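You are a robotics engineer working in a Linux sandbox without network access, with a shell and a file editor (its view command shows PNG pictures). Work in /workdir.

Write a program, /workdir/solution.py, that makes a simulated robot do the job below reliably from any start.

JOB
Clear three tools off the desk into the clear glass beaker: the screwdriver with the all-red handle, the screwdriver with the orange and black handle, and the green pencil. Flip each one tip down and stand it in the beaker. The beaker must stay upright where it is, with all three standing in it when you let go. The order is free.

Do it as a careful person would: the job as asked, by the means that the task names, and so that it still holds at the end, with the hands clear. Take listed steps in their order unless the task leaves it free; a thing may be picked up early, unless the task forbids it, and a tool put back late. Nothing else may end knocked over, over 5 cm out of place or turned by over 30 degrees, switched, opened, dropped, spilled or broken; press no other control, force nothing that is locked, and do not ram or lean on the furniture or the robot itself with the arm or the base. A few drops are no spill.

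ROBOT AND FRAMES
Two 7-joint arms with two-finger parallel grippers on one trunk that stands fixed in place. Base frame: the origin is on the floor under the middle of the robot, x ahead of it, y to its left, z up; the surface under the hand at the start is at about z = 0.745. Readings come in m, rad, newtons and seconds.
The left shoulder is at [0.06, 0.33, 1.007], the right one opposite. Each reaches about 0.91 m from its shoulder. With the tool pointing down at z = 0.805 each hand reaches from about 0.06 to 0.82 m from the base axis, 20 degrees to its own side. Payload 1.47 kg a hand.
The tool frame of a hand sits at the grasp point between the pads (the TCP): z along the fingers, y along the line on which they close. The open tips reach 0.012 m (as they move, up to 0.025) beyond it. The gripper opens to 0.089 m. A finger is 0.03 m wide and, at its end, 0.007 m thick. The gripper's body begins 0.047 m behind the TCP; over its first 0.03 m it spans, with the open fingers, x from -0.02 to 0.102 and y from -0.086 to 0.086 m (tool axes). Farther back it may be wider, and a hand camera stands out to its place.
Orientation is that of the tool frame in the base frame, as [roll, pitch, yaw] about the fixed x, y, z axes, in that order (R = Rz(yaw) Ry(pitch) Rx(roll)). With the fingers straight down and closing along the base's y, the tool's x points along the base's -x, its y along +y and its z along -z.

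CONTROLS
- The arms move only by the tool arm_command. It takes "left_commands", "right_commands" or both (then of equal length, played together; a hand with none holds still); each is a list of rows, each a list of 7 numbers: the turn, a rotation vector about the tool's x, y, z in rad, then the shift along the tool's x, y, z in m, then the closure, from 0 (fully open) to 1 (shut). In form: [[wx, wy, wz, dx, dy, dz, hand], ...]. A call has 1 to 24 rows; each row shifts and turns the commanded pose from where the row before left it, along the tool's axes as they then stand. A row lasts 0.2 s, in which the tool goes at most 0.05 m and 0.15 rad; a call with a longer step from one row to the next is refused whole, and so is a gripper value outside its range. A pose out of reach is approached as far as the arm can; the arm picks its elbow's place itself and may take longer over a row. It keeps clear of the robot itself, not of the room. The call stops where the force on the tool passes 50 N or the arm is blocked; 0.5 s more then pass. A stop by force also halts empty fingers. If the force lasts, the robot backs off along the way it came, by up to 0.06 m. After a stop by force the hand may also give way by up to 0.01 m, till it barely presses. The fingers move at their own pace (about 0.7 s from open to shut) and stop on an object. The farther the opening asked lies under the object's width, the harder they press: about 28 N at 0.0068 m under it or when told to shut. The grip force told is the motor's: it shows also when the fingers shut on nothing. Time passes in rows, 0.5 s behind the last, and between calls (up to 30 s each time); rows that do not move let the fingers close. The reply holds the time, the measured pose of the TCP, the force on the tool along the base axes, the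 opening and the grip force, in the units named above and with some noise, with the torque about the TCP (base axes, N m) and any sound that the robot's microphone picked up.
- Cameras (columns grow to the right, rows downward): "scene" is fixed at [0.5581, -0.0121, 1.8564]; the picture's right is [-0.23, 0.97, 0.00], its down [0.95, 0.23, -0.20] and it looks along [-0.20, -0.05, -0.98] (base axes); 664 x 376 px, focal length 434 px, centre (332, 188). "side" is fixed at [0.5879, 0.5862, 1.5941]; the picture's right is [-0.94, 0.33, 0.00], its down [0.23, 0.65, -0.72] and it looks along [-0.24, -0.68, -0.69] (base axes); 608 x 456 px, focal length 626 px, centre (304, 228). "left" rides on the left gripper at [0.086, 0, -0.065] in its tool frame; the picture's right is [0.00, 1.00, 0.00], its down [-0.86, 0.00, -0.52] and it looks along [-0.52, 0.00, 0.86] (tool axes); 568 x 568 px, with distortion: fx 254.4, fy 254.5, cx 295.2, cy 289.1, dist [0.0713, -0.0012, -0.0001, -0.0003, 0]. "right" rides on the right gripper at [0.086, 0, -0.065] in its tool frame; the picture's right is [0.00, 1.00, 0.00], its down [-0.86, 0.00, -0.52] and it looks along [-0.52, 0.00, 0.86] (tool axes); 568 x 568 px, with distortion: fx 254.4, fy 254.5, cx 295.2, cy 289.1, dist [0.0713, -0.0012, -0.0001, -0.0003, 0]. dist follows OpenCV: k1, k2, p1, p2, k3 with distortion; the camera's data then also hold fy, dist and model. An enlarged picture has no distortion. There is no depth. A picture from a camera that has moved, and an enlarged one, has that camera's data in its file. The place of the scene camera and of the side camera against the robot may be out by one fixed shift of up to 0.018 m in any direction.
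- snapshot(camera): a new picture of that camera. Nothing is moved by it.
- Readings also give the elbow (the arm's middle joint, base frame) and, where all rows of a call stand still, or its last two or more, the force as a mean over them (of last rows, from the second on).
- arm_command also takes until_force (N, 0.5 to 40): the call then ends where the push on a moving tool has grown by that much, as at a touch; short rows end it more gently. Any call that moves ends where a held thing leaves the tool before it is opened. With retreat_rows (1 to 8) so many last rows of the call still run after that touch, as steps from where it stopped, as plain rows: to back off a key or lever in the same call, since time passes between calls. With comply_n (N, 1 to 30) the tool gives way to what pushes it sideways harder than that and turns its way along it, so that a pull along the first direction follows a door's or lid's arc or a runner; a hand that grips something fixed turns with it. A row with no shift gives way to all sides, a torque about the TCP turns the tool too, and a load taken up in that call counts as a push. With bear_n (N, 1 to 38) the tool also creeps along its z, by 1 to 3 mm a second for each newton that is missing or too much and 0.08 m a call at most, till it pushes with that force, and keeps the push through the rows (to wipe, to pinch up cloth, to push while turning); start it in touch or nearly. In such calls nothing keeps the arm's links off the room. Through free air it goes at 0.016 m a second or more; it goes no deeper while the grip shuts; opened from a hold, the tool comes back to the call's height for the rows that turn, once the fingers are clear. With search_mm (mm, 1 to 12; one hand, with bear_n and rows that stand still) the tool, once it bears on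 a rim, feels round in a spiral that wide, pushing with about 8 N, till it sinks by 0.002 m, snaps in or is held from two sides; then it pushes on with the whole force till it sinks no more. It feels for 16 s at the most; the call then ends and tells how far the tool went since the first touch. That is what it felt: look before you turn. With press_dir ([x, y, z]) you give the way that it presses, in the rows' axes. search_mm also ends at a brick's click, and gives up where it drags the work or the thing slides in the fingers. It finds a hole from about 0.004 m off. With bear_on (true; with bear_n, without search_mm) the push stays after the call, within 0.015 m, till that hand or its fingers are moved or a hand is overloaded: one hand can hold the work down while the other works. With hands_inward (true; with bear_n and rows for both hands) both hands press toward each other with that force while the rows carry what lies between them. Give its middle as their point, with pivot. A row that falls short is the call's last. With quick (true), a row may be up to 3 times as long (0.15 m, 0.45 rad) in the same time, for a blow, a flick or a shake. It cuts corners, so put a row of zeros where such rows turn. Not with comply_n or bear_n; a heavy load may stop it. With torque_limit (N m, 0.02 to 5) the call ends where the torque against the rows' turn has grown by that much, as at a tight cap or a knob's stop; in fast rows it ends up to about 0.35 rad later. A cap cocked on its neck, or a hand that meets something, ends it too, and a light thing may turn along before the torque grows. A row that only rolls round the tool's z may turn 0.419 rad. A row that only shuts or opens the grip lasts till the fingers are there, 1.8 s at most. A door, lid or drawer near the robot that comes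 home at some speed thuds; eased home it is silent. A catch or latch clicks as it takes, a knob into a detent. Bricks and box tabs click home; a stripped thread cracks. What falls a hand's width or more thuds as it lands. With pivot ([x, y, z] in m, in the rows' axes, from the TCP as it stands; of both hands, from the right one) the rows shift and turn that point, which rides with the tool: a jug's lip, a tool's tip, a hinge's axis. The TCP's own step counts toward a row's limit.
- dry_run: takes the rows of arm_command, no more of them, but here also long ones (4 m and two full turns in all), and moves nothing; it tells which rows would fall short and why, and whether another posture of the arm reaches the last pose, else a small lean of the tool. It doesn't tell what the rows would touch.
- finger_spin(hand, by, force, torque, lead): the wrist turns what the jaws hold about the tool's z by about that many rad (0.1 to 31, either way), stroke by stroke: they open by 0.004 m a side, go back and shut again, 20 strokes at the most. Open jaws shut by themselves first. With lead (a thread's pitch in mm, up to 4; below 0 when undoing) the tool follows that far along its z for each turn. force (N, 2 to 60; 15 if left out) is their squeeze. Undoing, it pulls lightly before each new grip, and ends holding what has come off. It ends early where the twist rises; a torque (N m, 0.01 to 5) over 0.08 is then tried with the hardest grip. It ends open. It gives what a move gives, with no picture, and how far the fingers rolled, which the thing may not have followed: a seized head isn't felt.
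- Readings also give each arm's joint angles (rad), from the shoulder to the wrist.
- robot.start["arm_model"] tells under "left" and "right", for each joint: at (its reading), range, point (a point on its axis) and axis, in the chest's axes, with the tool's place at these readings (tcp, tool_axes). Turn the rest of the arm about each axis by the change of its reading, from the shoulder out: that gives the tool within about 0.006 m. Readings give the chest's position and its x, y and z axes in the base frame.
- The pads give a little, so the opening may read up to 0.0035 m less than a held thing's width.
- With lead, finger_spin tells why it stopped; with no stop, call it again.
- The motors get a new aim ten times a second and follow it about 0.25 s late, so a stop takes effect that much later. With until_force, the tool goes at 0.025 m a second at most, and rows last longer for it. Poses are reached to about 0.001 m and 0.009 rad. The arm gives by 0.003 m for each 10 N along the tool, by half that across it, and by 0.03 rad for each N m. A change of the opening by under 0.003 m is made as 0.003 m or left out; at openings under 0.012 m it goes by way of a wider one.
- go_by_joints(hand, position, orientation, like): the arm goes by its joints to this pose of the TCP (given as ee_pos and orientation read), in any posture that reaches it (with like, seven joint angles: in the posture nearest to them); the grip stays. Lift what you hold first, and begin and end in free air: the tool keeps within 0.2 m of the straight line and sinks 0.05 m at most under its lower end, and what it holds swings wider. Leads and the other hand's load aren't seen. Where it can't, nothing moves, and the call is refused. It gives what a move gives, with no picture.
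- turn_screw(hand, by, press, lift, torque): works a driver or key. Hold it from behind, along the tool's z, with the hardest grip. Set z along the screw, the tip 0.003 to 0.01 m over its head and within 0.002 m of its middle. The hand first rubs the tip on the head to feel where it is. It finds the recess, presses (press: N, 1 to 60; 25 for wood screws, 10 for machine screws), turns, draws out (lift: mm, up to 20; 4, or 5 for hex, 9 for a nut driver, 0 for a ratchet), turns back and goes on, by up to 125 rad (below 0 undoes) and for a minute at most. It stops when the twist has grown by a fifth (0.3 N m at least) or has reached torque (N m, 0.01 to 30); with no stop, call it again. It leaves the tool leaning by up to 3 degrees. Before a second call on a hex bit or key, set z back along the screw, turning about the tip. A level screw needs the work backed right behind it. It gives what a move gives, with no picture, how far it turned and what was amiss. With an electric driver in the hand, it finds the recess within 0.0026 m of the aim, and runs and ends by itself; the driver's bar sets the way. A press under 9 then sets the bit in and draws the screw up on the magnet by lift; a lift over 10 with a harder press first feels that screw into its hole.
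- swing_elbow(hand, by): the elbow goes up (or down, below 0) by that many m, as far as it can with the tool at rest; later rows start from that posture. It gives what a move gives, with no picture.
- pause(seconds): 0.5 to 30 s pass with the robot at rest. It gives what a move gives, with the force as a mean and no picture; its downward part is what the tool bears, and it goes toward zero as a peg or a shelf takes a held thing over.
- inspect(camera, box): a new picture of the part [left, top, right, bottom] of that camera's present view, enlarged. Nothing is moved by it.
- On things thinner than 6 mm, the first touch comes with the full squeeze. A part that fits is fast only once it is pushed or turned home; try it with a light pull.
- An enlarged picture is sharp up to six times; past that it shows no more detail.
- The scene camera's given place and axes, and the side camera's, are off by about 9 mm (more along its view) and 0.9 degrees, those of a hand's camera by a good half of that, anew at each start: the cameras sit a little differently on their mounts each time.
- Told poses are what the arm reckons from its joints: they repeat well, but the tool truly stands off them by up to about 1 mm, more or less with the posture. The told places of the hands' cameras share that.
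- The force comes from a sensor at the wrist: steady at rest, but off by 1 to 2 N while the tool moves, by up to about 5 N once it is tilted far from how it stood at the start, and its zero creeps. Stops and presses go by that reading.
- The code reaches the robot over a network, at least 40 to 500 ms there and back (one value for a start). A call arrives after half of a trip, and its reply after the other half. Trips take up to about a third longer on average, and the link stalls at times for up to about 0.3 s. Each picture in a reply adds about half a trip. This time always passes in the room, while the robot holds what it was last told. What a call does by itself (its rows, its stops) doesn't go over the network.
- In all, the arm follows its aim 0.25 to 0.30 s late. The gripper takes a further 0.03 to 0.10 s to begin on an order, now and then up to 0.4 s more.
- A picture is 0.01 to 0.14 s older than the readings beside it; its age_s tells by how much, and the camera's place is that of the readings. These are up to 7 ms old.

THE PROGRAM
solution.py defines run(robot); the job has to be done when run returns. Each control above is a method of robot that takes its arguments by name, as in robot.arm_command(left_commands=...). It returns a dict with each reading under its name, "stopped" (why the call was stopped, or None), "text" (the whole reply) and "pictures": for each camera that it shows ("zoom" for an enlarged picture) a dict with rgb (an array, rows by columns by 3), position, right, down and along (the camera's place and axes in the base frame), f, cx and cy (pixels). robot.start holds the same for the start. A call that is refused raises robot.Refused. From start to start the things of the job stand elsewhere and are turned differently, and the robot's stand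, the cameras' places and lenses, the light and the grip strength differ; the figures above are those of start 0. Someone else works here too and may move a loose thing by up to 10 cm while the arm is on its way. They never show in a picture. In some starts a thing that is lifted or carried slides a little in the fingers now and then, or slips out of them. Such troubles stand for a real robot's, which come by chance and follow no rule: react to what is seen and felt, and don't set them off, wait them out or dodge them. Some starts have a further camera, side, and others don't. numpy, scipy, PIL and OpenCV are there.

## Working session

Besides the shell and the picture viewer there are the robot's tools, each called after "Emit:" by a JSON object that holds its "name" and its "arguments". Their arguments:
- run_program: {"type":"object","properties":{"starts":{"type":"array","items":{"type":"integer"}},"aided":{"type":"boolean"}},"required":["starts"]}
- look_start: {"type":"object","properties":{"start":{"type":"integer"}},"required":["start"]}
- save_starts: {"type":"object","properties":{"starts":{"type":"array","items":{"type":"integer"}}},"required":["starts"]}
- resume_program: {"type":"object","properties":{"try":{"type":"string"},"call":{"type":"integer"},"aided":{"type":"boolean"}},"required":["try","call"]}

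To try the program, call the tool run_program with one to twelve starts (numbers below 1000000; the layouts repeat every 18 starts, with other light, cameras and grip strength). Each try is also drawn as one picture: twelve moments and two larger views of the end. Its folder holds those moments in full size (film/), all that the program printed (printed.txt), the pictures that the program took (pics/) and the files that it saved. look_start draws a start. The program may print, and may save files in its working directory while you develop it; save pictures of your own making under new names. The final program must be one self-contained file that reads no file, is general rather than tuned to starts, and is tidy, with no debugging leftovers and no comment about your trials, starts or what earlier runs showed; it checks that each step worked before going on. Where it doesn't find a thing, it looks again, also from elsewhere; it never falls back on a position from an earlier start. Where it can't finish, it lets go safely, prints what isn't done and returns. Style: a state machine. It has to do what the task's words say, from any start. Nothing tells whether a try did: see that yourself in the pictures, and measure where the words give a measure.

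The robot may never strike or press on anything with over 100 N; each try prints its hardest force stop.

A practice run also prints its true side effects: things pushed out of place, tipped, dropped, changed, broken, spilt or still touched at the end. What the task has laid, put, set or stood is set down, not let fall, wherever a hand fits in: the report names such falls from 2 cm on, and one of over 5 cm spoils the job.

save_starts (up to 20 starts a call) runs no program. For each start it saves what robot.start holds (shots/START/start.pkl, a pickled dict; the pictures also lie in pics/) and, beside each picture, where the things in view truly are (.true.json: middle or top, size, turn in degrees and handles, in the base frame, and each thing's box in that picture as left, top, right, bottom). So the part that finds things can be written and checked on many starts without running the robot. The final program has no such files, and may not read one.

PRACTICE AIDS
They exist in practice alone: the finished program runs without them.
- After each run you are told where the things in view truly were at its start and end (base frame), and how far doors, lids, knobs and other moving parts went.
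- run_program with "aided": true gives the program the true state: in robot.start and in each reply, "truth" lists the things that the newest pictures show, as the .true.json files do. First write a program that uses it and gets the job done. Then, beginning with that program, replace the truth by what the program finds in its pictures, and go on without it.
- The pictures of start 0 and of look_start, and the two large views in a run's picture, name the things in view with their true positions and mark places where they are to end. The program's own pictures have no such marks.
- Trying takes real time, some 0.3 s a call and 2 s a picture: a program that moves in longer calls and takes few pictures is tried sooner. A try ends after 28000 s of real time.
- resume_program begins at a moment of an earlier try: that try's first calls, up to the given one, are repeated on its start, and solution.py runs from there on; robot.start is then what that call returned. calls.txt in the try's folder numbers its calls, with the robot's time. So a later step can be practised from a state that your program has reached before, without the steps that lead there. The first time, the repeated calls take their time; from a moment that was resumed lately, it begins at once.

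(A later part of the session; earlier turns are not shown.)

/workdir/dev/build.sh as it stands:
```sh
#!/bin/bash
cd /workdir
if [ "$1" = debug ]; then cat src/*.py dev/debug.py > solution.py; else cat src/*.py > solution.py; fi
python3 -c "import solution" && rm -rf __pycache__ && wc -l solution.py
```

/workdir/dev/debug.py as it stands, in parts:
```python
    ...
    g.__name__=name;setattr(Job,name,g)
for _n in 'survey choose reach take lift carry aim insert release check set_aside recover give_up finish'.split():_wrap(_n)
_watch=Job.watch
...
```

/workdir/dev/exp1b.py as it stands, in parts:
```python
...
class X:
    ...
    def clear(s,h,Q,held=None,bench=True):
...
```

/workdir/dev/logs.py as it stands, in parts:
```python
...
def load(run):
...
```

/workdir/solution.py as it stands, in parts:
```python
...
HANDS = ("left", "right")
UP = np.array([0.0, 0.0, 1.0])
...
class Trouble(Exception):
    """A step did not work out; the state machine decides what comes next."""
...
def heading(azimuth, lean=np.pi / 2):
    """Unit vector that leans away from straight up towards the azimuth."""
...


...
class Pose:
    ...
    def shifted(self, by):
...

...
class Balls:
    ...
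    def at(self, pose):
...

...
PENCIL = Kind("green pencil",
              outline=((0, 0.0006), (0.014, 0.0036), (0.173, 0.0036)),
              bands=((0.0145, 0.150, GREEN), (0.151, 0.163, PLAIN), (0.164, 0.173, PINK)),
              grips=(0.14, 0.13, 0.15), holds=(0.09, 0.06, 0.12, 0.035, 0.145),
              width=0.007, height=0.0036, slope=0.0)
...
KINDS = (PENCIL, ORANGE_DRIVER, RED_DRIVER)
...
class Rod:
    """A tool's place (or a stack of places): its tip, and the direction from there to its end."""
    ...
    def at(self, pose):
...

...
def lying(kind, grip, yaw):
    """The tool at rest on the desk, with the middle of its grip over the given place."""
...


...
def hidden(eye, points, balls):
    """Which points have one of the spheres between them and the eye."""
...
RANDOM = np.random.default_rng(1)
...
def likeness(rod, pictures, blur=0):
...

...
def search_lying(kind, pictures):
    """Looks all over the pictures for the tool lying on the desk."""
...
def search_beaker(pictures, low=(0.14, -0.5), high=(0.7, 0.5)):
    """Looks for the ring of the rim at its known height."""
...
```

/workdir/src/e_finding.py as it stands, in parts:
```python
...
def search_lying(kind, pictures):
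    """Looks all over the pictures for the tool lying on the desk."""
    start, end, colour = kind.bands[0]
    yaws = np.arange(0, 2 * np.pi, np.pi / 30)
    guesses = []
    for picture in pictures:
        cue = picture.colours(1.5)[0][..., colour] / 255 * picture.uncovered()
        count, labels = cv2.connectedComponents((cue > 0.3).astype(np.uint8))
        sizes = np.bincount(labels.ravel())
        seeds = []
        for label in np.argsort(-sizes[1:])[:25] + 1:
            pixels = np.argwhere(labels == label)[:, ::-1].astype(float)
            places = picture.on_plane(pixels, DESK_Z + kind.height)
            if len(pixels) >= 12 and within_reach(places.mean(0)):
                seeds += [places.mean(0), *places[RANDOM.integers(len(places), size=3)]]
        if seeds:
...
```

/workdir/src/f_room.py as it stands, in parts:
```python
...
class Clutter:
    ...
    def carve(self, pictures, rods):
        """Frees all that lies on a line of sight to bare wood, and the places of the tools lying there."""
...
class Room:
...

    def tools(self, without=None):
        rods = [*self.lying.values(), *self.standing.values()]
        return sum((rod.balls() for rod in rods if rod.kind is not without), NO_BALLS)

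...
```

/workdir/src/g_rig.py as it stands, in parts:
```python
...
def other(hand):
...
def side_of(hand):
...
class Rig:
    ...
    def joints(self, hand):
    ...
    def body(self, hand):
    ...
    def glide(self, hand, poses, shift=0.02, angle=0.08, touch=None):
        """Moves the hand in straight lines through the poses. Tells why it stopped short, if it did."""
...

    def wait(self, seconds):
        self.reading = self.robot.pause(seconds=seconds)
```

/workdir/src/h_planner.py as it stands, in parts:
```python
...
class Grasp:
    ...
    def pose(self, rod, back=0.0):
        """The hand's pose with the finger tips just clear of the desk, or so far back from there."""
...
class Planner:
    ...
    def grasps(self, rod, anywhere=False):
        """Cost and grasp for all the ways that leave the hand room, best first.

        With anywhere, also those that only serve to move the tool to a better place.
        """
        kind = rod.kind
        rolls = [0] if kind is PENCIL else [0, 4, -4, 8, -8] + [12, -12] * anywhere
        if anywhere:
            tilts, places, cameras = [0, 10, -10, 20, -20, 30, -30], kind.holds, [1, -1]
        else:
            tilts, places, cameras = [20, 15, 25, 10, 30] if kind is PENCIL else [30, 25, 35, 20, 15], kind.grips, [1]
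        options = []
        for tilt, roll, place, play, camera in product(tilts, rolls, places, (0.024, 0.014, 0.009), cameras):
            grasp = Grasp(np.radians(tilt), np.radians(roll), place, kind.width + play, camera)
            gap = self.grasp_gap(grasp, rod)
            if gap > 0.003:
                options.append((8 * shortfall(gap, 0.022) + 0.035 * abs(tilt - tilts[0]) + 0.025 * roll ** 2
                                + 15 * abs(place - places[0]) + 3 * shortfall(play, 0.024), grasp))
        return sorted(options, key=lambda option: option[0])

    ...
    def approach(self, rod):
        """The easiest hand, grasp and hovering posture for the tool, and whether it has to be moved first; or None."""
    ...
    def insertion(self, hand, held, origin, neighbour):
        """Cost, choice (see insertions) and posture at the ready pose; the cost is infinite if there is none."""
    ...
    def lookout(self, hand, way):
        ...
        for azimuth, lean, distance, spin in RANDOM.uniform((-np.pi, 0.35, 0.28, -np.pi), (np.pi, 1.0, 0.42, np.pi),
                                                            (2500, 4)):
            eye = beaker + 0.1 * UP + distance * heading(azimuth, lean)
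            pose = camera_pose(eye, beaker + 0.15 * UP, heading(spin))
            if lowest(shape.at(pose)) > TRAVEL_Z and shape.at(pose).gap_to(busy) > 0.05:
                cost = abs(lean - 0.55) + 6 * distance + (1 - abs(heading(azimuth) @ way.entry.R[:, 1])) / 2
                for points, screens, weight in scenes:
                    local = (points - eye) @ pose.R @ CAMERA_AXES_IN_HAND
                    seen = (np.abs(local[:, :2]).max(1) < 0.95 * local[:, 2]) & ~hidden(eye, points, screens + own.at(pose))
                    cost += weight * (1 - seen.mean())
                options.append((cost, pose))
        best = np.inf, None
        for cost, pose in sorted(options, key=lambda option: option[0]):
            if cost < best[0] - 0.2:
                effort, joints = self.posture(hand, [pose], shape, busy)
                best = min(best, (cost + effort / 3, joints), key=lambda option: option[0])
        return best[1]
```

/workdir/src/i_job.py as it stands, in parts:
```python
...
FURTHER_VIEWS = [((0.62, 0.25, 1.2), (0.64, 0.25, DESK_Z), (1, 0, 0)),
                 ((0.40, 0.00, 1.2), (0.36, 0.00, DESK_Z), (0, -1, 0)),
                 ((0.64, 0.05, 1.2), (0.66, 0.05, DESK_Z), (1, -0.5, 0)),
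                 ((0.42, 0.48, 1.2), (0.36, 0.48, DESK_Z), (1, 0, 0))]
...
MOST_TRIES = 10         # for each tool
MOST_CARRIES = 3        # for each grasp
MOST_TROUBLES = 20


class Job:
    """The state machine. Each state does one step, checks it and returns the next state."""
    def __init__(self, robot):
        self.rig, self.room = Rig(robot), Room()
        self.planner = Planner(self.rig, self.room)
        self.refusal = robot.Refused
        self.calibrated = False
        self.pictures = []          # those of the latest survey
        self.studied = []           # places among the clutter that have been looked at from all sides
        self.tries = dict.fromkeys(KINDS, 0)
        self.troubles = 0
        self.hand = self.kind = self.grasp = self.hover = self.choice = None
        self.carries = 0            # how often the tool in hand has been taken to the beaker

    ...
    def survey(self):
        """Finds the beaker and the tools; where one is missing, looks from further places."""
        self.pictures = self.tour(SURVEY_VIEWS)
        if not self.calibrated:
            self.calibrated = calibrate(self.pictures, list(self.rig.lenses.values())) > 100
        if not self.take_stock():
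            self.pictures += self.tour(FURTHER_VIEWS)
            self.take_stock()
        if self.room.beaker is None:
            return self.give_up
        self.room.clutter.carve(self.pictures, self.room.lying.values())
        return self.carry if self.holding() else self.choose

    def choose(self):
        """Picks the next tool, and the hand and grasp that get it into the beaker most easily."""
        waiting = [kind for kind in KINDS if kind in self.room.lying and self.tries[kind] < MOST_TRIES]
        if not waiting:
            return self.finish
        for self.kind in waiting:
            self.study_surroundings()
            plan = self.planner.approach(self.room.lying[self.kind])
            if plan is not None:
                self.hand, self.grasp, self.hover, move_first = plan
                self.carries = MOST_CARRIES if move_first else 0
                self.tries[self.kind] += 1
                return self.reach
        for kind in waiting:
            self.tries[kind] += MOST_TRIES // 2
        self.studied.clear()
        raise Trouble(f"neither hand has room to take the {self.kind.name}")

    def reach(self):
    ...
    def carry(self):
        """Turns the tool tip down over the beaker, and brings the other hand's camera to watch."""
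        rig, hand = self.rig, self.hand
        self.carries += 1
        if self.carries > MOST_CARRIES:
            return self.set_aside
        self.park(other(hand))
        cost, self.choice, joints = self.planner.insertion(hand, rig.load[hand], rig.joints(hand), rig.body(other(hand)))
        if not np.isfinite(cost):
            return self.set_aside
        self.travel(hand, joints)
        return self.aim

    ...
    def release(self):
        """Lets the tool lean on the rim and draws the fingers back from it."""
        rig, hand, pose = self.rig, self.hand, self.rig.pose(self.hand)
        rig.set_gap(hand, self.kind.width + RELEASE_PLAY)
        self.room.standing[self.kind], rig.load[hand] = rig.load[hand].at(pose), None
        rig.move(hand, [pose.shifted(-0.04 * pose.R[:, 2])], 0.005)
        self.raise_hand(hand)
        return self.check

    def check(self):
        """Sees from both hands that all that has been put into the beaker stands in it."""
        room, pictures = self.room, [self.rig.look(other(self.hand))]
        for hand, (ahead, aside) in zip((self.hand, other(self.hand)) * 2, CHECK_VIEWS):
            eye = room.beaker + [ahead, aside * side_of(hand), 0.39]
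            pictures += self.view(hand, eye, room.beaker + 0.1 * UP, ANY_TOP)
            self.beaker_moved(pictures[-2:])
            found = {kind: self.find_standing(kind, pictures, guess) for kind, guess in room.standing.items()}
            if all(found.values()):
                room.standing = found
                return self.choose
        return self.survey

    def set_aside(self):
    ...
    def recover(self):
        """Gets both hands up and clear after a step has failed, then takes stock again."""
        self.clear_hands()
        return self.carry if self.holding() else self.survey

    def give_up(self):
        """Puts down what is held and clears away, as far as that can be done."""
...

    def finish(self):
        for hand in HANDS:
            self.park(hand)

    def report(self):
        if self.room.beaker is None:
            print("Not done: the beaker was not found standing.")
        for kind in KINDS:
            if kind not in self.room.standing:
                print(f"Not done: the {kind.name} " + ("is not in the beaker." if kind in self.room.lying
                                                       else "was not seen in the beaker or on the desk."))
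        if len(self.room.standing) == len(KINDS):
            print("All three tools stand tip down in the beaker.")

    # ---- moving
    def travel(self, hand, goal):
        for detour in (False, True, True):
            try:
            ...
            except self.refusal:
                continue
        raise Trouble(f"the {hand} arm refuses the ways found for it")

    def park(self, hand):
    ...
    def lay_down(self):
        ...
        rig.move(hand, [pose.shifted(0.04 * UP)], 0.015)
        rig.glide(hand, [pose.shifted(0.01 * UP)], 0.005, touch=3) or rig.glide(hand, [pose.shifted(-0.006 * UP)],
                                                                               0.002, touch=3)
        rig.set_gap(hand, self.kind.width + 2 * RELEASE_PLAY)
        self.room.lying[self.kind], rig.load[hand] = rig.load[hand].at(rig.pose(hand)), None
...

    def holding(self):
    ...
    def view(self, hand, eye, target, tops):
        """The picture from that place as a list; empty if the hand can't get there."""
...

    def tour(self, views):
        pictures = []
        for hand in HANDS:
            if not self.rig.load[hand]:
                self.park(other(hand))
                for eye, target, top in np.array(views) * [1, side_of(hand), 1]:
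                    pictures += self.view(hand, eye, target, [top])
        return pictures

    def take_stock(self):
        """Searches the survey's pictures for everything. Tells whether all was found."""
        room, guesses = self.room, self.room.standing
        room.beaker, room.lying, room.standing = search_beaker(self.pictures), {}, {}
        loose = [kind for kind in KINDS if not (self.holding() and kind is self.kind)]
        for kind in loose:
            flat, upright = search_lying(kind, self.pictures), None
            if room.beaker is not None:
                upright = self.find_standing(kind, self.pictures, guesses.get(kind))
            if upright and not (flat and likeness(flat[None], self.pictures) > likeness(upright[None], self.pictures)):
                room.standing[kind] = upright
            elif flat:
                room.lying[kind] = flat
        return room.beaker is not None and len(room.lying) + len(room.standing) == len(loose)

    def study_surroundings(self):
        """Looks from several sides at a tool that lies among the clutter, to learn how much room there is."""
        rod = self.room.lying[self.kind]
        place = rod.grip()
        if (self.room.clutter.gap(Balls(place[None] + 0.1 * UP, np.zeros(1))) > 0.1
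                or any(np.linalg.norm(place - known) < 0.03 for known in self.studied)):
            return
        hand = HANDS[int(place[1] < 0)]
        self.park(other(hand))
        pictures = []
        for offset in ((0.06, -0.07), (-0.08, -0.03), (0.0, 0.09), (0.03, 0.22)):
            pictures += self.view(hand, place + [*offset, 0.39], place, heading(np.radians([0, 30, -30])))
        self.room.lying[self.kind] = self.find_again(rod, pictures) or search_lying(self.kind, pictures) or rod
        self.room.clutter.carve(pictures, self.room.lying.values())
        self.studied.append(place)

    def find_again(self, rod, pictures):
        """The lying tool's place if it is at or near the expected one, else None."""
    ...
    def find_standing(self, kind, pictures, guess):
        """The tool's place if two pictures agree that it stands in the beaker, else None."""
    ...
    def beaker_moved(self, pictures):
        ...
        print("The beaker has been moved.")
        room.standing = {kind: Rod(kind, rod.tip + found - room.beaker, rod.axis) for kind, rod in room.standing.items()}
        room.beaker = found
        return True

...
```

```bash
cd /workdir && cp -r src /tmp/src_before_012 && python3 - <<'EOF'
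import re
def sub(path, old, new):
    s=open(path).read()
    assert s.count(old)==1,(path,old,s.count(old))
    open(path,'w').write(s.replace(old,new))

P='src/h_planner.py'
sub(P,"rolls = [0] if kind is PENCIL else [0, 4, -4, 8, -8] + [12, -12] * anywhere","rolls = [0] if kind is PENCIL else [0, 4, -4] + [8, -8, 12, -12] * anywhere")
sub(P,"""                    seen = (np.abs(local[:, :2]).max(1) < 0.95 * local[:, 2]) & ~hidden(eye, points, screens + own.at(pose))
                    cost += weight * (1 - seen.mean())""","""                    framed = np.abs(local[:, :2]).max(1) < 0.95 * local[:, 2]
                    cost += weight * (1 - np.mean(framed & ~hidden(eye, points, screens + own.at(pose))))""")
sub('src/g_rig.py','''

    def wait(self, seconds):
        self.reading = self.robot.pause(seconds=seconds)''','')

J='src/i_job.py'
sub(J,"""MOST_CARRIES = 3        # for each grasp
MOST_TROUBLES = 20
""","""MOST_CARRIES = 3        # for each grasp
MOST_SEARCHES = 3
MOST_TROUBLES = 20
BEAKER = "glass beaker"
""")
sub(J,"""        self.tries = dict.fromkeys(KINDS, 0)
        self.troubles = 0
""","""        self.unseen = set()         # names of the things whose place no picture has confirmed
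        self.tries = dict.fromkeys(KINDS, 0)
        self.searches = self.troubles = 0
""")
sub(J,"""        if not self.take_stock():
            self.pictures += self.tour(FURTHER_VIEWS)
            self.take_stock()
        if self.room.beaker is None:
            return self.give_up
        self.room.clutter.carve(self.pictures, self.room.lying.values())
        return self.carry if self.holding() else self.choose
""","""        self.take_stock()
        if self.unseen:
            self.pictures += self.tour(FURTHER_VIEWS)
            self.take_stock()
        if BEAKER in self.unseen:
            return self.search
        self.room.clutter.carve(self.pictures, self.room.lying.values())
        return self.carry if self.holding() else self.choose

    def search(self):
        \"\"\"Has the survey made anew, from other places, while something is missing.\"\"\"
        self.searches += 1
        return self.survey if self.searches <= MOST_SEARCHES else self.give_up
""")
sub(J,"""        if not waiting:
            return self.finish
        for self.kind in waiting:
            self.study_surroundings()
            plan = self.planner.approach(self.room.lying[self.kind])
            if plan is not None:
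                self.hand, self.grasp, self.hover, move_first = plan
                self.carries = MOST_CARRIES if move_first else 0
                self.tries[self.kind] += 1
                return self.reach
        for kind in waiting:
            self.tries[kind] += MOST_TRIES // 2
        self.studied.clear()
        raise Trouble(f"neither hand has room to take the {self.kind.name}")
""","""        if not waiting:
            return self.search if self.unseen else self.finish
        for kind in waiting:
            self.study_surroundings(kind)
            plan = self.planner.approach(self.room.lying[kind])
            if plan is not None:
                self.hand, self.grasp, self.hover, move_first = plan
                self.kind, self.carries = kind, MOST_CARRIES if move_first else 0
                self.tries[kind] += 1
                return self.reach
        for kind in waiting:
            self.tries[kind] += MOST_TRIES // 3
        self.studied.clear()
        raise Trouble("neither hand has room to take the " + " or the ".join(kind.name for kind in waiting))
""")
sub(J,"""        cost, self.choice, joints = self.planner.insertion(hand, rig.load[hand], rig.joints(hand), rig.body(other(hand)))
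""","""        neighbour = rig.body(other(hand))
        cost, self.choice, joints = self.planner.insertion(hand, rig.load[hand], rig.joints(hand), neighbour)
""")
sub(J,"""        self.room.standing[self.kind], rig.load[hand] = rig.load[hand].at(pose), None
""","""        self.room.standing[self.kind], rig.load[hand] = rig.load[hand].at(pose), None
        self.unseen.add(self.kind.name)
""")
sub(J,"""                room.standing = found
                return self.choose
""","""                room.standing = found
                self.unseen -= {kind.name for kind in found}
                return self.choose
""")
sub(J,"""        return self.carry if self.holding() else self.survey

    def give_up""","""        return self.carry if self.holding() and BEAKER not in self.unseen else self.survey

    def give_up""")
sub(J,"""    def finish(self):
        for hand in HANDS:
            self.park(hand)

    def report(self):
        if self.room.beaker is None:
            print("Not done: the beaker was not found standing.")
        for kind in KINDS:
            if kind not in self.room.standing:
                print(f"Not done: the {kind.name} " + ("is not in the beaker." if kind in self.room.lying
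                                                       else "was not seen in the beaker or on the desk."))
        if len(self.room.standing) == len(KINDS):
            print("All three tools stand tip down in the beaker.")
""","""    def finish(self):
        \"\"\"Takes both hands well away from the beaker.\"\"\"
        for hand in HANDS:
            self.park(hand)

    def report(self):
        left = [kind.name for kind in KINDS if kind not in self.room.standing and kind.name not in self.unseen]
        for name in sorted(self.unseen):
            print(f"Not done: the {name} was not seen, neither in its place nor elsewhere.")
        for name in left:
            print(f"Not done: the {name} has not been stood in the beaker.")
        if not left and not self.unseen:
            print("All three tools stand tip down in the beaker.")
""")
sub(J,"""        rig.glide(hand, [pose.shifted(0.01 * UP)], 0.005, touch=3) or rig.glide(hand, [pose.shifted(-0.006 * UP)],
                                                                               0.002, touch=3)
""","""        if not rig.glide(hand, [pose.shifted(0.01 * UP)], 0.005, touch=3):
            rig.glide(hand, [pose.shifted(-0.006 * UP)], 0.002, touch=3)
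""")
sub(J,"""    def tour(self, views):
        pictures = []
        for hand in HANDS:
            if not self.rig.load[hand]:
                self.park(other(hand))
                for eye, target, top in np.array(views) * [1, side_of(hand), 1]:
                    pictures += self.view(hand, eye, target, [top])
        return pictures

    def take_stock(self):
        \"\"\"Searches the survey's pictures for everything. Tells whether all was found.\"\"\"
        room, guesses = self.room, self.room.standing
        room.beaker, room.lying, room.standing = search_beaker(self.pictures), {}, {}
        loose = [kind for kind in KINDS if not (self.holding() and kind is self.kind)]
        for kind in loose:
            flat, upright = search_lying(kind, self.pictures), None
            if room.beaker is not None:
                upright = self.find_standing(kind, self.pictures, guesses.get(kind))
            if upright and not (flat and likeness(flat[None], self.pictures) > likeness(upright[None], self.pictures)):
                room.standing[kind] = upright
            elif flat:
                room.lying[kind] = flat
        return room.beaker is not None and len(room.lying) + len(room.standing) == len(loose)

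    def study_surroundings(self):
        \"\"\"Looks from several sides at a tool that lies among the clutter, to learn how much room there is.\"\"\"
        rod = self.room.lying[self.kind]
""","""    def tour(self, views):
        \"\"\"Pictures from these places by each free hand; with every search the places lie farther afield.\"\"\"
        pictures = []
        for hand in HANDS:
            if not self.rig.load[hand]:
                self.park(other(hand))
                for eye, target, top in np.array(views) * [1, side_of(hand), 1]:
                    aside = 0.04 * self.searches * heading(RANDOM.uniform(0, 2 * np.pi), 1.2)
                    pictures += self.view(hand, eye + aside, target, [top])
        if not pictures:
            raise Trouble("no hand gets to a place to look from")
        return pictures

    def take_stock(self):
        \"\"\"Searches the survey's pictures for everything. An unseen tool in the beaker is still kept clear of.\"\"\"
        room, pictures, beaker = self.room, self.pictures, search_beaker(self.pictures)
        if beaker is None:
            self.unseen.add(BEAKER)
            return
        room.place_beaker(beaker)
        guesses, room.lying, room.standing, self.unseen = room.standing, {}, {}, set()
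        for kind in KINDS:
            if self.holding() and kind is self.kind:
                if kind in guesses:
                    room.standing[kind] = guesses[kind]
                continue
            flat, upright = search_lying(kind, pictures), self.find_standing(kind, pictures, guesses.get(kind))
            if upright and not (flat and likeness(flat[None], pictures) > likeness(upright[None], pictures)):
                room.standing[kind] = upright
            elif flat:
                room.lying[kind] = flat
            else:
                self.unseen.add(kind.name)
                if kind in guesses:
                    room.standing[kind] = guesses[kind]

    def study_surroundings(self, kind):
        \"\"\"Looks from several sides at a tool that lies among the clutter, to learn how much room there is.\"\"\"
        rod = self.room.lying[kind]
""")
sub(J,"""                if kind in guesses:
                    room.standing[kind] = guesses[kind]
                continue
""","""                continue
""")
sub(J,"self.room.lying[self.kind] = self.find_again(rod, pictures) or search_lying(self.kind, pictures) or rod","self.room.lying[kind] = self.find_again(rod, pictures) or search_lying(kind, pictures) or rod")
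sub(J,"""        room.standing = {kind: Rod(kind, rod.tip + found - room.beaker, rod.axis) for kind, rod in room.standing.items()}
        room.beaker = found
""","""        room.place_beaker(found)
""")
sub('src/f_room.py',"""    def tools(self, without=None):""","""    def place_beaker(self, centre):
        \"\"\"Takes the beaker, with all that stands in it, to be at this place now.\"\"\"
        self.standing = {kind: Rod(kind, rod.tip + centre - self.beaker, rod.axis)
                         for kind, rod in self.standing.items()}
        self.beaker = centre

    def tools(self, without=None):""")
EOF
sed -i "s/'survey choose reach/'survey search choose reach/" dev/debug.py
dev/build.sh && awk 'length>120{print FILENAME": "FNR": "length}' src/*.py
python3 - <<'EOF'
import ast,re,collections
s=open('/workdir/solution.py').read()
t=ast.parse(s)
names=collections.Counter()
for n in ast.walk(t):
    if isinstance(n,ast.Name):names[n.id]+=isinstance(n.ctx,ast.Load)
    if isinstance(n,ast.Attribute):names[n.attr]+=isinstance(n.ctx,ast.Load)
for n in ast.walk(t):
    if isinstance(n,(ast.FunctionDef,ast.ClassDef)) and not names[n.name] and not n.name.startswith('__'):print('unused def',n.name)
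    if isinstance(n,ast.Name) and isinstance(n.ctx,ast.Store) and not names[n.id] and n.id!='_':print('unused name',n.id,n.lineno)
    if isinstance(n,ast.Attribute) and isinstance(n.ctx,ast.Store) and not names[n.attr]:print('unused attr',n.attr,n.lineno)
    if isinstance(n,ast.FunctionDef):
        loads={m.id for m in ast.walk(n) if isinstance(m,ast.Name) and isinstance(m.ctx,ast.Load)}
        for m in ast.walk(n):
            if isinstance(m,ast.Name) and isinstance(m.ctx,ast.Store) and m.id not in loads and m.id!='_':print('unused local',n.name,m.id)
        for a in n.args.args:
            if a.arg not in loads and a.arg!='self':print('unused arg',n.name,a.arg)
EOF
```

```text
1776 solution.py
unused local search_lying count
unused local carve taken
unused local carve taken
```

```bash
cd /workdir && sed -i 's/count, labels = cv2.connectedComponents((cue > 0.3).astype(np.uint8))/labels = cv2.connectedComponents((cue > 0.3).astype(np.uint8))[1]/' src/e_finding.py && dev/build.sh debug
```

```text
1868 solution.py
```

Emit:
{"name": "run_program", "arguments": {"starts": [51,53,54,58,60,62], "aided": true}}

```text
start 51: the program ran to its end; ended at 696 s after 385 calls; force stops 0; side effects: beaker tipped; beaker was pushed out of place; picture: runs/012_start51/film.png
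truly, at the start (base frame, m): insulated screwdriver middle [0.678, -0.185, 0.755], turned 103.0 degrees; glass beaker middle [0.408, -0.041, 0.8], turned -10.0 degrees; cross screwdriver middle [0.252, -0.014, 0.76], turned 136.0 degrees; pencil middle [0.31, -0.261, 0.749], turned 55.0 degrees; fuse cap middle [0.544, -0.45, 0.896], turned -91.0 degrees; amplifier power switch middle [0.539, -0.507, 0.886], turned to -18.0 degrees (shut -18.0, open 18.0); amplifier standby switch middle [0.538, -0.534, 0.892], turned to 18.0 degrees (shut -18.0, open 18.0); rectifier valve middle [0.587, -0.347, 0.833], turned -91.0 degrees; power valve middle [0.586, -0.413, 0.831], turned -91.0 degrees; speaker lead middle [0.524, -0.015, 0.748]; speaker plug middle [0.478, 0.13, 0.752], turned -177.0 degrees; power valve middle [0.584, -0.483, 0.831], turned -91.0 degrees; pine block middle [0.651, -0.315, 0.815], turned -94.0 degrees; amplifier cord middle [0.611, -0.028, 0.768]
truly, at the end (base frame, m): insulated screwdriver middle [0.384, 0.096, 0.782], turned 16.0 degrees; glass beaker middle [0.41, 0.032, 0.778], turned 4.0 degrees; cross screwdriver middle [0.384, 0.093, 0.759], turned -72.0 degrees; pencil middle [0.402, 0.093, 0.752], turned -86.0 degrees; amplifier standby switch middle [0.538, -0.534, 0.892], turned to 18.0 degrees (shut -18.0, open 18.0); amplifier power switch middle [0.539, -0.507, 0.886], turned to -18.0 degrees (shut -18.0, open 18.0); fuse cap middle [0.544, -0.45, 0.896], turned -91.0 degrees; right power valve retainer middle [0.57, -0.474, 0.857], turned to -0.0 degrees (shut 0.0, open 14.0); spare preamp valve middle [0.535, 0.545, 0.798], turned -90.0 degrees; spare rectifier valve middle [0.53, 0.66, 0.815], turned -90.0 degrees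; valve shield middle [0.582, -0.567, 0.836], turned -91.0 degrees; power valve middle [0.584, -0.483, 0.831], turned -91.0 degrees; valve shield middle [0.581, -0.613, 0.836], turned -91.0 degrees; power valve middle [0.586, -0.413, 0.831], turned -91.0 degrees; valve rack middle [0.515, 0.6, 0.756], turned -90.0 degrees; valve shield middle [0.58, -0.658, 0.836], turned -91.0 degrees
truly, parts that move: amplifier power switch turns from -18 (shut) to 18 (open) degrees: -18 at the start, -18 to -18 on the way, -18 at the end; amplifier standby switch turns from -18 (shut) to 18 (open) degrees: 18 at the start, 18 to 18 on the way, 18 at the end; bench outlet switch turns from -12 (shut) to 12 (open) degrees: -12 at the start, -12 to -12 on the way, -12 at the end; test button slides from 0 (shut) to 2 (open) mm: -0 at the start, -0 to -0 on the way, -0 at the end; reverb knob turns from -140 (shut) to 140 (open) degrees: -50 at the start, -50 to -50 on the way, -50 at the end; bass knob turns from -140 (shut) to 140 (open) degrees: -50 at the start, -50 to -50 on the way, -50 at the end; rectifier retainer turns from 0 (shut) to 14 (open) degrees: -0 at the start, -0 to -0 on the way, -0 at the end; left power valve retainer turns from 0 (shut) to 14 (open) degrees: -0 at the start, -0 to -0 on the way, -0 at the end
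carry: the right arm refuses the ways found for it
carry: the right arm refuses the ways found for it
carry: the right arm refuses the ways found for it
set_aside: the right arm refuses the ways found for it
set_aside: the right arm refuses the ways found for it
set_aside: the right arm refuses the ways found for it
set_aside: the right arm refuses the ways found for it
lift: the right hand did not get through (stopped in row 5 (right hand): the held thing left the tool; the commanded pose is now the measured one)
The green pencil has slipped out of the fingers.
release: the left hand did not get through (it fell short)
survey: the right arm refuses the ways found for it
survey: the right arm refuses the ways found for it
survey: the right arm refuses the ways found for it
survey: the right arm refuses the ways found for it
Not done: the glass beaker was not seen, neither in its place nor elsewhere.
Not done: the red screwdriver was not seen, neither in its place nor elsewhere.

start 53: the program ran to its end; ended at 341 s after 165 calls; force stops 0; side effects: none; picture: runs/012_start53/film.png
truly, at the start (base frame, m): insulated screwdriver middle [0.728, -0.185, 0.755], turned 103.0 degrees; glass beaker middle [0.411, -0.045, 0.8], turned 26.0 degrees; cross screwdriver middle [0.329, 0.3, 0.76], turned -123.0 degrees; pencil middle [0.308, -0.145, 0.749], turned 179.0 degrees; amplifier standby switch middle [0.588, -0.534, 0.892], turned to 18.0 degrees (shut -18.0, open 18.0); amplifier power switch middle [0.589, -0.507, 0.886], turned to -18.0 degrees (shut -18.0, open 18.0); fuse cap middle [0.594, -0.45, 0.896], turned -91.0 degrees; speaker plug middle [0.528, 0.13, 0.752], turned -177.0 degrees; dummy load middle [0.608, 0.21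, 0.781], turned -90.0 degrees; valve shield middle [0.631, -0.613, 0.836], turned -91.0 degrees; valve shield middle [0.63, -0.658, 0.836], turned -91.0 degrees; valve shield middle [0.632, -0.567, 0.836], turned -91.0 degrees; speaker lead middle [0.574, -0.015, 0.748]; valve shield middle [0.628, -0.744, 0.836], turned -91.0 degrees; amplifier chassis middle [0.686, -0.581, 0.858], turned -91.0 degrees
truly, at the end (base frame, m): insulated screwdriver middle [0.402, -0.058, 0.843], turned -151.0 degrees; glass beaker middle [0.411, -0.045, 0.8], turned 26.0 degrees; cross screwdriver middle [0.406, -0.026, 0.846], turned -90.0 degrees; pencil middle [0.426, -0.044, 0.83], turned 170.0 degrees; amplifier standby switch middle [0.588, -0.534, 0.892], turned to 18.0 degrees (shut -18.0, open 18.0); amplifier power switch middle [0.589, -0.507, 0.886], turned to -18.0 degrees (shut -18.0, open 18.0); fuse cap middle [0.594, -0.45, 0.896], turned -91.0 degrees; spare preamp valve middle [0.585, 0.545, 0.798], turned -90.0 degrees; spare rectifier valve middle [0.58, 0.66, 0.815], turned -90.0 degrees
truly, parts that move: amplifier standby switch turns from -18 (shut) to 18 (open) degrees: 18 at the start, 18 to 18 on the way, 18 at the end; amplifier power switch turns from -18 (shut) to 18 (open) degrees: -18 at the start, -18 to -18 on the way, -18 at the end; bench outlet switch turns from -12 (shut) to 12 (open) degrees: -12 at the start, -12 to -12 on the way, -12 at the end; rectifier retainer turns from 0 (shut) to 14 (open) degrees: -0 at the start, -0 to -0 on the way, -0 at the end; left power valve retainer turns from 0 (shut) to 14 (open) degrees: -0 at the start, -0 to -0 on the way, -0 at the end; right power valve retainer turns from 0 (shut) to 14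 (open) degrees: -0 at the start, -0 to -0 on the way, -0 at the end; reverb knob turns from -140 (shut) to 140 (open) degrees: -50 at the start, -50 to -50 on the way, -50 at the end; test button slides from 0 (shut) to 2 (open) mm: -0 at the start, -0 to -0 on the way, -0 at the end
All three tools stand tip down in the beaker.

start 54: the program ran to its end; ended at 903 s after 381 calls; force stops 0; side effects: none; picture: runs/012_start54/film.png
truly, at the start (base frame, m): insulated screwdriver middle [0.678, -0.235, 0.755], turned 103.0 degrees; glass beaker middle [0.395, -0.194, 0.8], turned -78.0 degrees; cross screwdriver middle [0.375, 0.113, 0.76], turned -135.0 degrees; pencil middle [0.263, -0.079, 0.749], turned 136.0 degrees; fuse cap middle [0.544, -0.5, 0.896], turned -91.0 degrees; speaker plug middle [0.478, 0.08, 0.752], turned -177.0 degrees; rectifier valve middle [0.587, -0.397, 0.833], turned -91.0 degrees; dummy load middle [0.558, 0.16, 0.781], turned -90.0 degrees; amplifier power switch middle [0.539, -0.557, 0.886], turned to -18.0 degrees (shut -18.0, open 18.0); power valve middle [0.586, -0.463, 0.831], turned -91.0 degrees; speaker lead middle [0.524, -0.065, 0.748]; amplifier standby switch middle [0.538, -0.584, 0.892], turned to 18.0 degrees (shut -18.0, open 18.0); pine block middle [0.651, -0.365, 0.815], turned -94.0 degrees; amplifier cord middle [0.611, -0.078, 0.768]; power valve middle [0.584, -0.533, 0.831], turned -91.0 degrees; note pad middle [0.738, -0.028, 0.857], turned -121.0 degrees
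truly, at the end (base frame, m): insulated screwdriver middle [0.397, -0.206, 0.844], turned -75.0 degrees; glass beaker middle [0.396, -0.195, 0.8], turned -79.0 degrees; cross screwdriver middle [0.376, -0.187, 0.848], turned -56.0 degrees; pencil middle [0.392, -0.215, 0.835], turned 62.0 degrees; fuse cap middle [0.544, -0.5, 0.896], turned -91.0 degrees; amplifier standby switch middle [0.538, -0.584, 0.892], turned to 18.0 degrees (shut -18.0, open 18.0); amplifier power switch middle [0.539, -0.557, 0.886], turned to -18.0 degrees (shut -18.0, open 18.0); right power valve retainer middle [0.57, -0.524, 0.857], turned to -0.0 degrees (shut 0.0, open 14.0); spare rectifier valve middle [0.53, 0.61, 0.815], turned -90.0 degrees; spare preamp valve middle [0.535, 0.495, 0.798], turned -90.0 degrees; spare power valve middle [0.53, 0.67, 0.817], turned -90.0 degrees; power valve middle [0.584, -0.533, 0.831], turned -91.0 degrees; power valve middle [0.586, -0.463, 0.831], turned -91.0 degrees; valve shield middle [0.582, -0.617, 0.836], turned -91.0 degrees; valve rack middle [0.515, 0.55, 0.756], turned -90.0 degrees; rectifier valve middle [0.587, -0.397, 0.833], turned -91.0 degrees
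truly, parts that move: amplifier power switch turns from -18 (shut) to 18 (open) degrees: -18 at the start, -18 to -18 on the way, -18 at the end; amplifier standby switch turns from -18 (shut) to 18 (open) degrees: 18 at the start, 18 to 18 on the way, 18 at the end; bench outlet switch turns from -12 (shut) to 12 (open) degrees: -12 at the start, -12 to -12 on the way, -12 at the end; test button slides from 0 (shut) to 2 (open) mm: -0 at the start, -0 to -0 on the way, -0 at the end; reverb knob turns from -140 (shut) to 140 (open) degrees: -50 at the start, -50 to -50 on the way, -50 at the end; rectifier retainer turns from 0 (shut) to 14 (open) degrees: -0 at the start, -0 to -0 on the way, -0 at the end; left power valve retainer turns from 0 (shut) to 14 (open) degrees: -0 at the start, -0 to -0 on the way, -0 at the end; right power valve retainer turns from 0 (shut) to 14 (open) degrees: -0 at the start, -0 to -0 on the way, -0 at the end
insert: the way into the beaker is not as it was
insert: the way into the beaker is not as it was
insert: the way into the beaker is not as it was
insert: the tip of the red screwdriver did not come to rest on the beaker's floor
Not done: the green pencil was not seen, neither in its place nor elsewhere.

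start 58: the program ran to its end; ended at 377 s after 189 calls; force stops 0; side effects: none; picture: runs/012_start58/film.png
truly, at the start (base frame, m): insulated screwdriver middle [0.678, -0.185, 0.755], turned 103.0 degrees; glass beaker middle [0.414, -0.23, 0.8], turned 135.0 degrees; cross screwdriver middle [0.393, 0.023, 0.76], turned -119.0 degrees; pencil middle [0.235, -0.147, 0.749], turned 48.0 degrees; speaker lead middle [0.524, -0.015, 0.748]; speaker plug middle [0.478, 0.13, 0.752], turned -177.0 degrees; fuse cap middle [0.544, -0.45, 0.896], turned -91.0 degrees; amplifier cord middle [0.611, -0.028, 0.768]; note pad middle [0.738, 0.022, 0.857], turned -121.0 degrees; dummy load middle [0.558, 0.21, 0.781], turned -90.0 degrees; rectifier valve middle [0.587, -0.347, 0.833], turned -91.0 degrees; amplifier power switch middle [0.539, -0.507, 0.886], turned to -18.0 degrees (shut -18.0, open 18.0); amplifier standby switch middle [0.538, -0.534, 0.892], turned to 18.0 degrees (shut -18.0, open 18.0); power valve middle [0.586, -0.413, 0.831], turned -91.0 degrees; pine block middle [0.651, -0.315, 0.815], turned -94.0 degrees; power valve middle [0.584, -0.483, 0.831], turned -91.0 degrees
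truly, at the end (base frame, m): insulated screwdriver middle [0.414, -0.246, 0.843], turned -57.0 degrees; glass beaker middle [0.414, -0.23, 0.8], turned 136.0 degrees; cross screwdriver middle [0.401, -0.218, 0.847], turned -60.0 degrees; pencil middle [0.429, -0.228, 0.83], turned 168.0 degrees; amplifier standby switch middle [0.538, -0.534, 0.892], turned to 18.0 degrees (shut -18.0, open 18.0); amplifier power switch middle [0.539, -0.507, 0.886], turned to -18.0 degrees (shut -18.0, open 18.0); fuse cap middle [0.544, -0.45, 0.896], turned -91.0 degrees; right power valve retainer middle [0.57, -0.474, 0.857], turned to -0.0 degrees (shut 0.0, open 14.0); valve shield middle [0.582, -0.567, 0.836], turned -91.0 degrees; power valve middle [0.584, -0.483, 0.831], turned -91.0 degrees; valve shield middle [0.581, -0.613, 0.836], turned -91.0 degrees; valve rack middle [0.515, 0.6, 0.756], turned -90.0 degrees; power valve middle [0.586, -0.413, 0.831], turned -91.0 degrees; valve shield middle [0.58, -0.658, 0.836], turned -91.0 degrees; amplifier chassis middle [0.636, -0.581, 0.858], turned -91.0 degrees
truly, parts that move: amplifier power switch turns from -18 (shut) to 18 (open) degrees: -18 at the start, -18 to -18 on the way, -18 at the end; amplifier standby switch turns from -18 (shut) to 18 (open) degrees: 18 at the start, 18 to 18 on the way, 18 at the end; bench outlet switch turns from -12 (shut) to 12 (open) degrees: -12 at the start, -12 to -12 on the way, -12 at the end; reverb knob turns from -140 (shut) to 140 (open) degrees: -50 at the start, -50 to -50 on the way, -50 at the end; bass knob turns from -140 (shut) to 140 (open) degrees: -50 at the start, -50 to -50 on the way, -50 at the end; rectifier retainer turns from 0 (shut) to 14 (open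) degrees: -0 at the start, -0 to -0 on the way, -0 at the end; left power valve retainer turns from 0 (shut) to 14 (open) degrees: -0 at the start, -0 to -0 on the way, -0 at the end; right power valve retainer turns from 0 (shut) to 14 (open) degrees: -0 at the start, -0 to -0 on the way, -0 at the end
All three tools stand tip down in the beaker.

start 60: the program ran to its end; ended at 344 s after 181 calls; force stops 0; side effects: none; picture: runs/012_start60/film.png
truly, at the start (base frame, m): insulated screwdriver middle [0.678, -0.235, 0.755], turned 103.0 degrees; glass beaker middle [0.396, 0.131, 0.8], turned -20.0 degrees; cross screwdriver middle [0.279, -0.001, 0.76], turned 94.0 degrees; pencil middle [0.302, -0.233, 0.749], turned 163.0 degrees; speaker plug middle [0.478, 0.08, 0.752], turned -177.0 degrees; dummy load middle [0.558, 0.16, 0.781], turned -90.0 degrees; speaker lead middle [0.524, -0.065, 0.748]; amplifier cord middle [0.611, -0.078, 0.768]; fuse cap middle [0.544, -0.5, 0.896], turned -91.0 degrees; note pad middle [0.738, -0.028, 0.857], turned -121.0 degrees; rectifier valve middle [0.587, -0.397, 0.833], turned -91.0 degrees
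truly, at the end (base frame, m): insulated screwdriver middle [0.404, 0.116, 0.843], turned -43.0 degrees; glass beaker middle [0.396, 0.131, 0.8], turned -20.0 degrees; cross screwdriver middle [0.386, 0.139, 0.849], turned -50.0 degrees; pencil middle [0.412, 0.137, 0.831], turned 174.0 degrees; fuse cap middle [0.544, -0.5, 0.896], turned -91.0 degrees; amplifier standby switch middle [0.538, -0.584, 0.892], turned to 18.0 degrees (shut -18.0, open 18.0); amplifier power switch middle [0.539, -0.557, 0.886], turned to -18.0 degrees (shut -18.0, open 18.0); right power valve retainer middle [0.57, -0.524, 0.857], turned to -0.0 degrees (shut 0.0, open 14.0); spare rectifier valve middle [0.53, 0.61, 0.815], turned -90.0 degrees; spare preamp valve middle [0.535, 0.495, 0.798], turned -90.0 degrees; spare power valve middle [0.53, 0.67, 0.817], turned -90.0 degrees; power valve middle [0.584, -0.533, 0.831], turned -91.0 degrees; power valve middle [0.586, -0.463, 0.831], turned -91.0 degrees; valve shield middle [0.582, -0.617, 0.836], turned -91.0 degrees; valve rack middle [0.515, 0.55, 0.756], turned -90.0 degrees; rectifier valve middle [0.587, -0.397, 0.833], turned -91.0 degrees
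truly, parts that move: amplifier standby switch turns from -18 (shut) to 18 (open) degrees: 18 at the start, 18 to 18 on the way, 18 at the end; amplifier power switch turns from -18 (shut) to 18 (open) degrees: -18 at the start, -18 to -18 on the way, -18 at the end; bench outlet switch turns from -12 (shut) to 12 (open) degrees: -12 at the start, -12 to -12 on the way, -12 at the end; test button slides from 0 (shut) to 2 (open) mm: -0 at the start, -0 to -0 on the way, -0 at the end; rectifier retainer turns from 0 (shut) to 14 (open) degrees: -0 at the start, -0 to -0 on the way, -0 at the end; left power valve retainer turns from 0 (shut) to 14 (open) degrees: -0 at the start, -0 to -0 on the way, -0 at the end; right power valve retainer turns from 0 (shut) to 14 (open) degrees: -0 at the start, -0 to -0 on the way, -0 at the end; valve type knob turns from -50 (shut) to 100 (open) degrees: -0 at the start, -0 to -0 on the way, -0 at the end
All three tools stand tip down in the beaker.

start 62: the program ran to its end; ended at 423 s after 211 calls; force stops 0; side effects: none; picture: runs/012_start62/film.png
truly, at the start (base frame, m): insulated screwdriver middle [0.678, -0.185, 0.755], turned 103.0 degrees; glass beaker middle [0.247, -0.053, 0.8], turned 131.0 degrees; cross screwdriver middle [0.364, 0.293, 0.76], turned -163.0 degrees; pencil middle [0.327, -0.22, 0.749], turned 108.0 degrees; fuse cap middle [0.544, -0.45, 0.896], turned -91.0 degrees; dummy load middle [0.558, 0.21, 0.781], turned -90.0 degrees; speaker plug middle [0.478, 0.13, 0.752], turned -177.0 degrees; left power valve retainer middle [0.572, -0.404, 0.857], turned to -0.0 degrees (shut 0.0, open 14.0); rectifier valve middle [0.587, -0.347, 0.833], turned -91.0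 degrees; amplifier power switch middle [0.539, -0.507, 0.886], turned to -18.0 degrees (shut -18.0, open 18.0); power valve middle [0.586, -0.413, 0.831], turned -91.0 degrees; amplifier standby switch middle [0.538, -0.534, 0.892], turned to 18.0 degrees (shut -18.0, open 18.0); pine block middle [0.651, -0.315, 0.815], turned -94.0 degrees; amplifier plug middle [0.655, 0.322, 0.793], turned -90.0 degrees; speaker lead middle [0.524, -0.015, 0.748]; power valve middle [0.584, -0.483, 0.831], turned -91.0 degrees
truly, at the end (base frame, m): insulated screwdriver middle [0.246, -0.07, 0.843], turned -18.0 degrees; glass beaker middle [0.247, -0.053, 0.8], turned 131.0 degrees; cross screwdriver middle [0.239, -0.036, 0.846], turned -70.0 degrees; pencil middle [0.262, -0.053, 0.831], turned 160.0 degrees; amplifier standby switch middle [0.538, -0.534, 0.892], turned to 18.0 degrees (shut -18.0, open 18.0); amplifier power switch middle [0.539, -0.507, 0.886], turned to -18.0 degrees (shut -18.0, open 18.0); fuse cap middle [0.544, -0.45, 0.896], turned -91.0 degrees; right power valve retainer middle [0.57, -0.474, 0.857], turned to -0.0 degrees (shut 0.0, open 14.0); spare preamp valve middle [0.535, 0.545, 0.798], turned -90.0 degrees; spare rectifier valve middle [0.53, 0.66, 0.815], turned -90.0 degrees; valve shield middle [0.582, -0.567, 0.836], turned -91.0 degrees; power valve middle [0.584, -0.483, 0.831], turned -91.0 degrees; valve shield middle [0.581, -0.613, 0.836], turned -91.0 degrees; power valve middle [0.586, -0.413, 0.831], turned -91.0 degrees; valve rack middle [0.515, 0.6, 0.756], turned -90.0 degrees; valve shield middle [0.58, -0.658, 0.836], turned -91.0 degrees
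truly, parts that move: left power valve retainer turns from 0 (shut) to 14 (open) degrees: -0 at the start, -0 to -0 on the way, -0 at the end; amplifier power switch turns from -18 (shut) to 18 (open) degrees: -18 at the start, -18 to -18 on the way, -18 at the end; amplifier standby switch turns from -18 (shut) to 18 (open) degrees: 18 at the start, 18 to 18 on the way, 18 at the end; bench outlet switch turns from -12 (shut) to 12 (open) degrees: -12 at the start, -12 to -12 on the way, -12 at the end; reverb knob turns from -140 (shut) to 140 (open) degrees: -50 at the start, -50 to -50 on the way, -50 at the end; rectifier retainer turns from 0 (shut) to 14 (open) degrees: -0 at the start, -0 to -0 on the way, -0 at the end; right power valve retainer turns from 0 (shut) to 14 (open) degrees: -0 at the start, -0 to -0 on the way, -0 at the end; test button slides from 0 (shut) to 2 (open) mm: -0 at the start, -0 to -0 on the way, -0 at the end
lift: the left hand did not get through (stopped in row 8 (left hand): the held thing left the tool; the commanded pose is now the measured one)
The orange and black screwdriver has slipped out of the fingers.
insert: the way into the beaker is not as it was
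All three tools stand tip down in the beaker.
```

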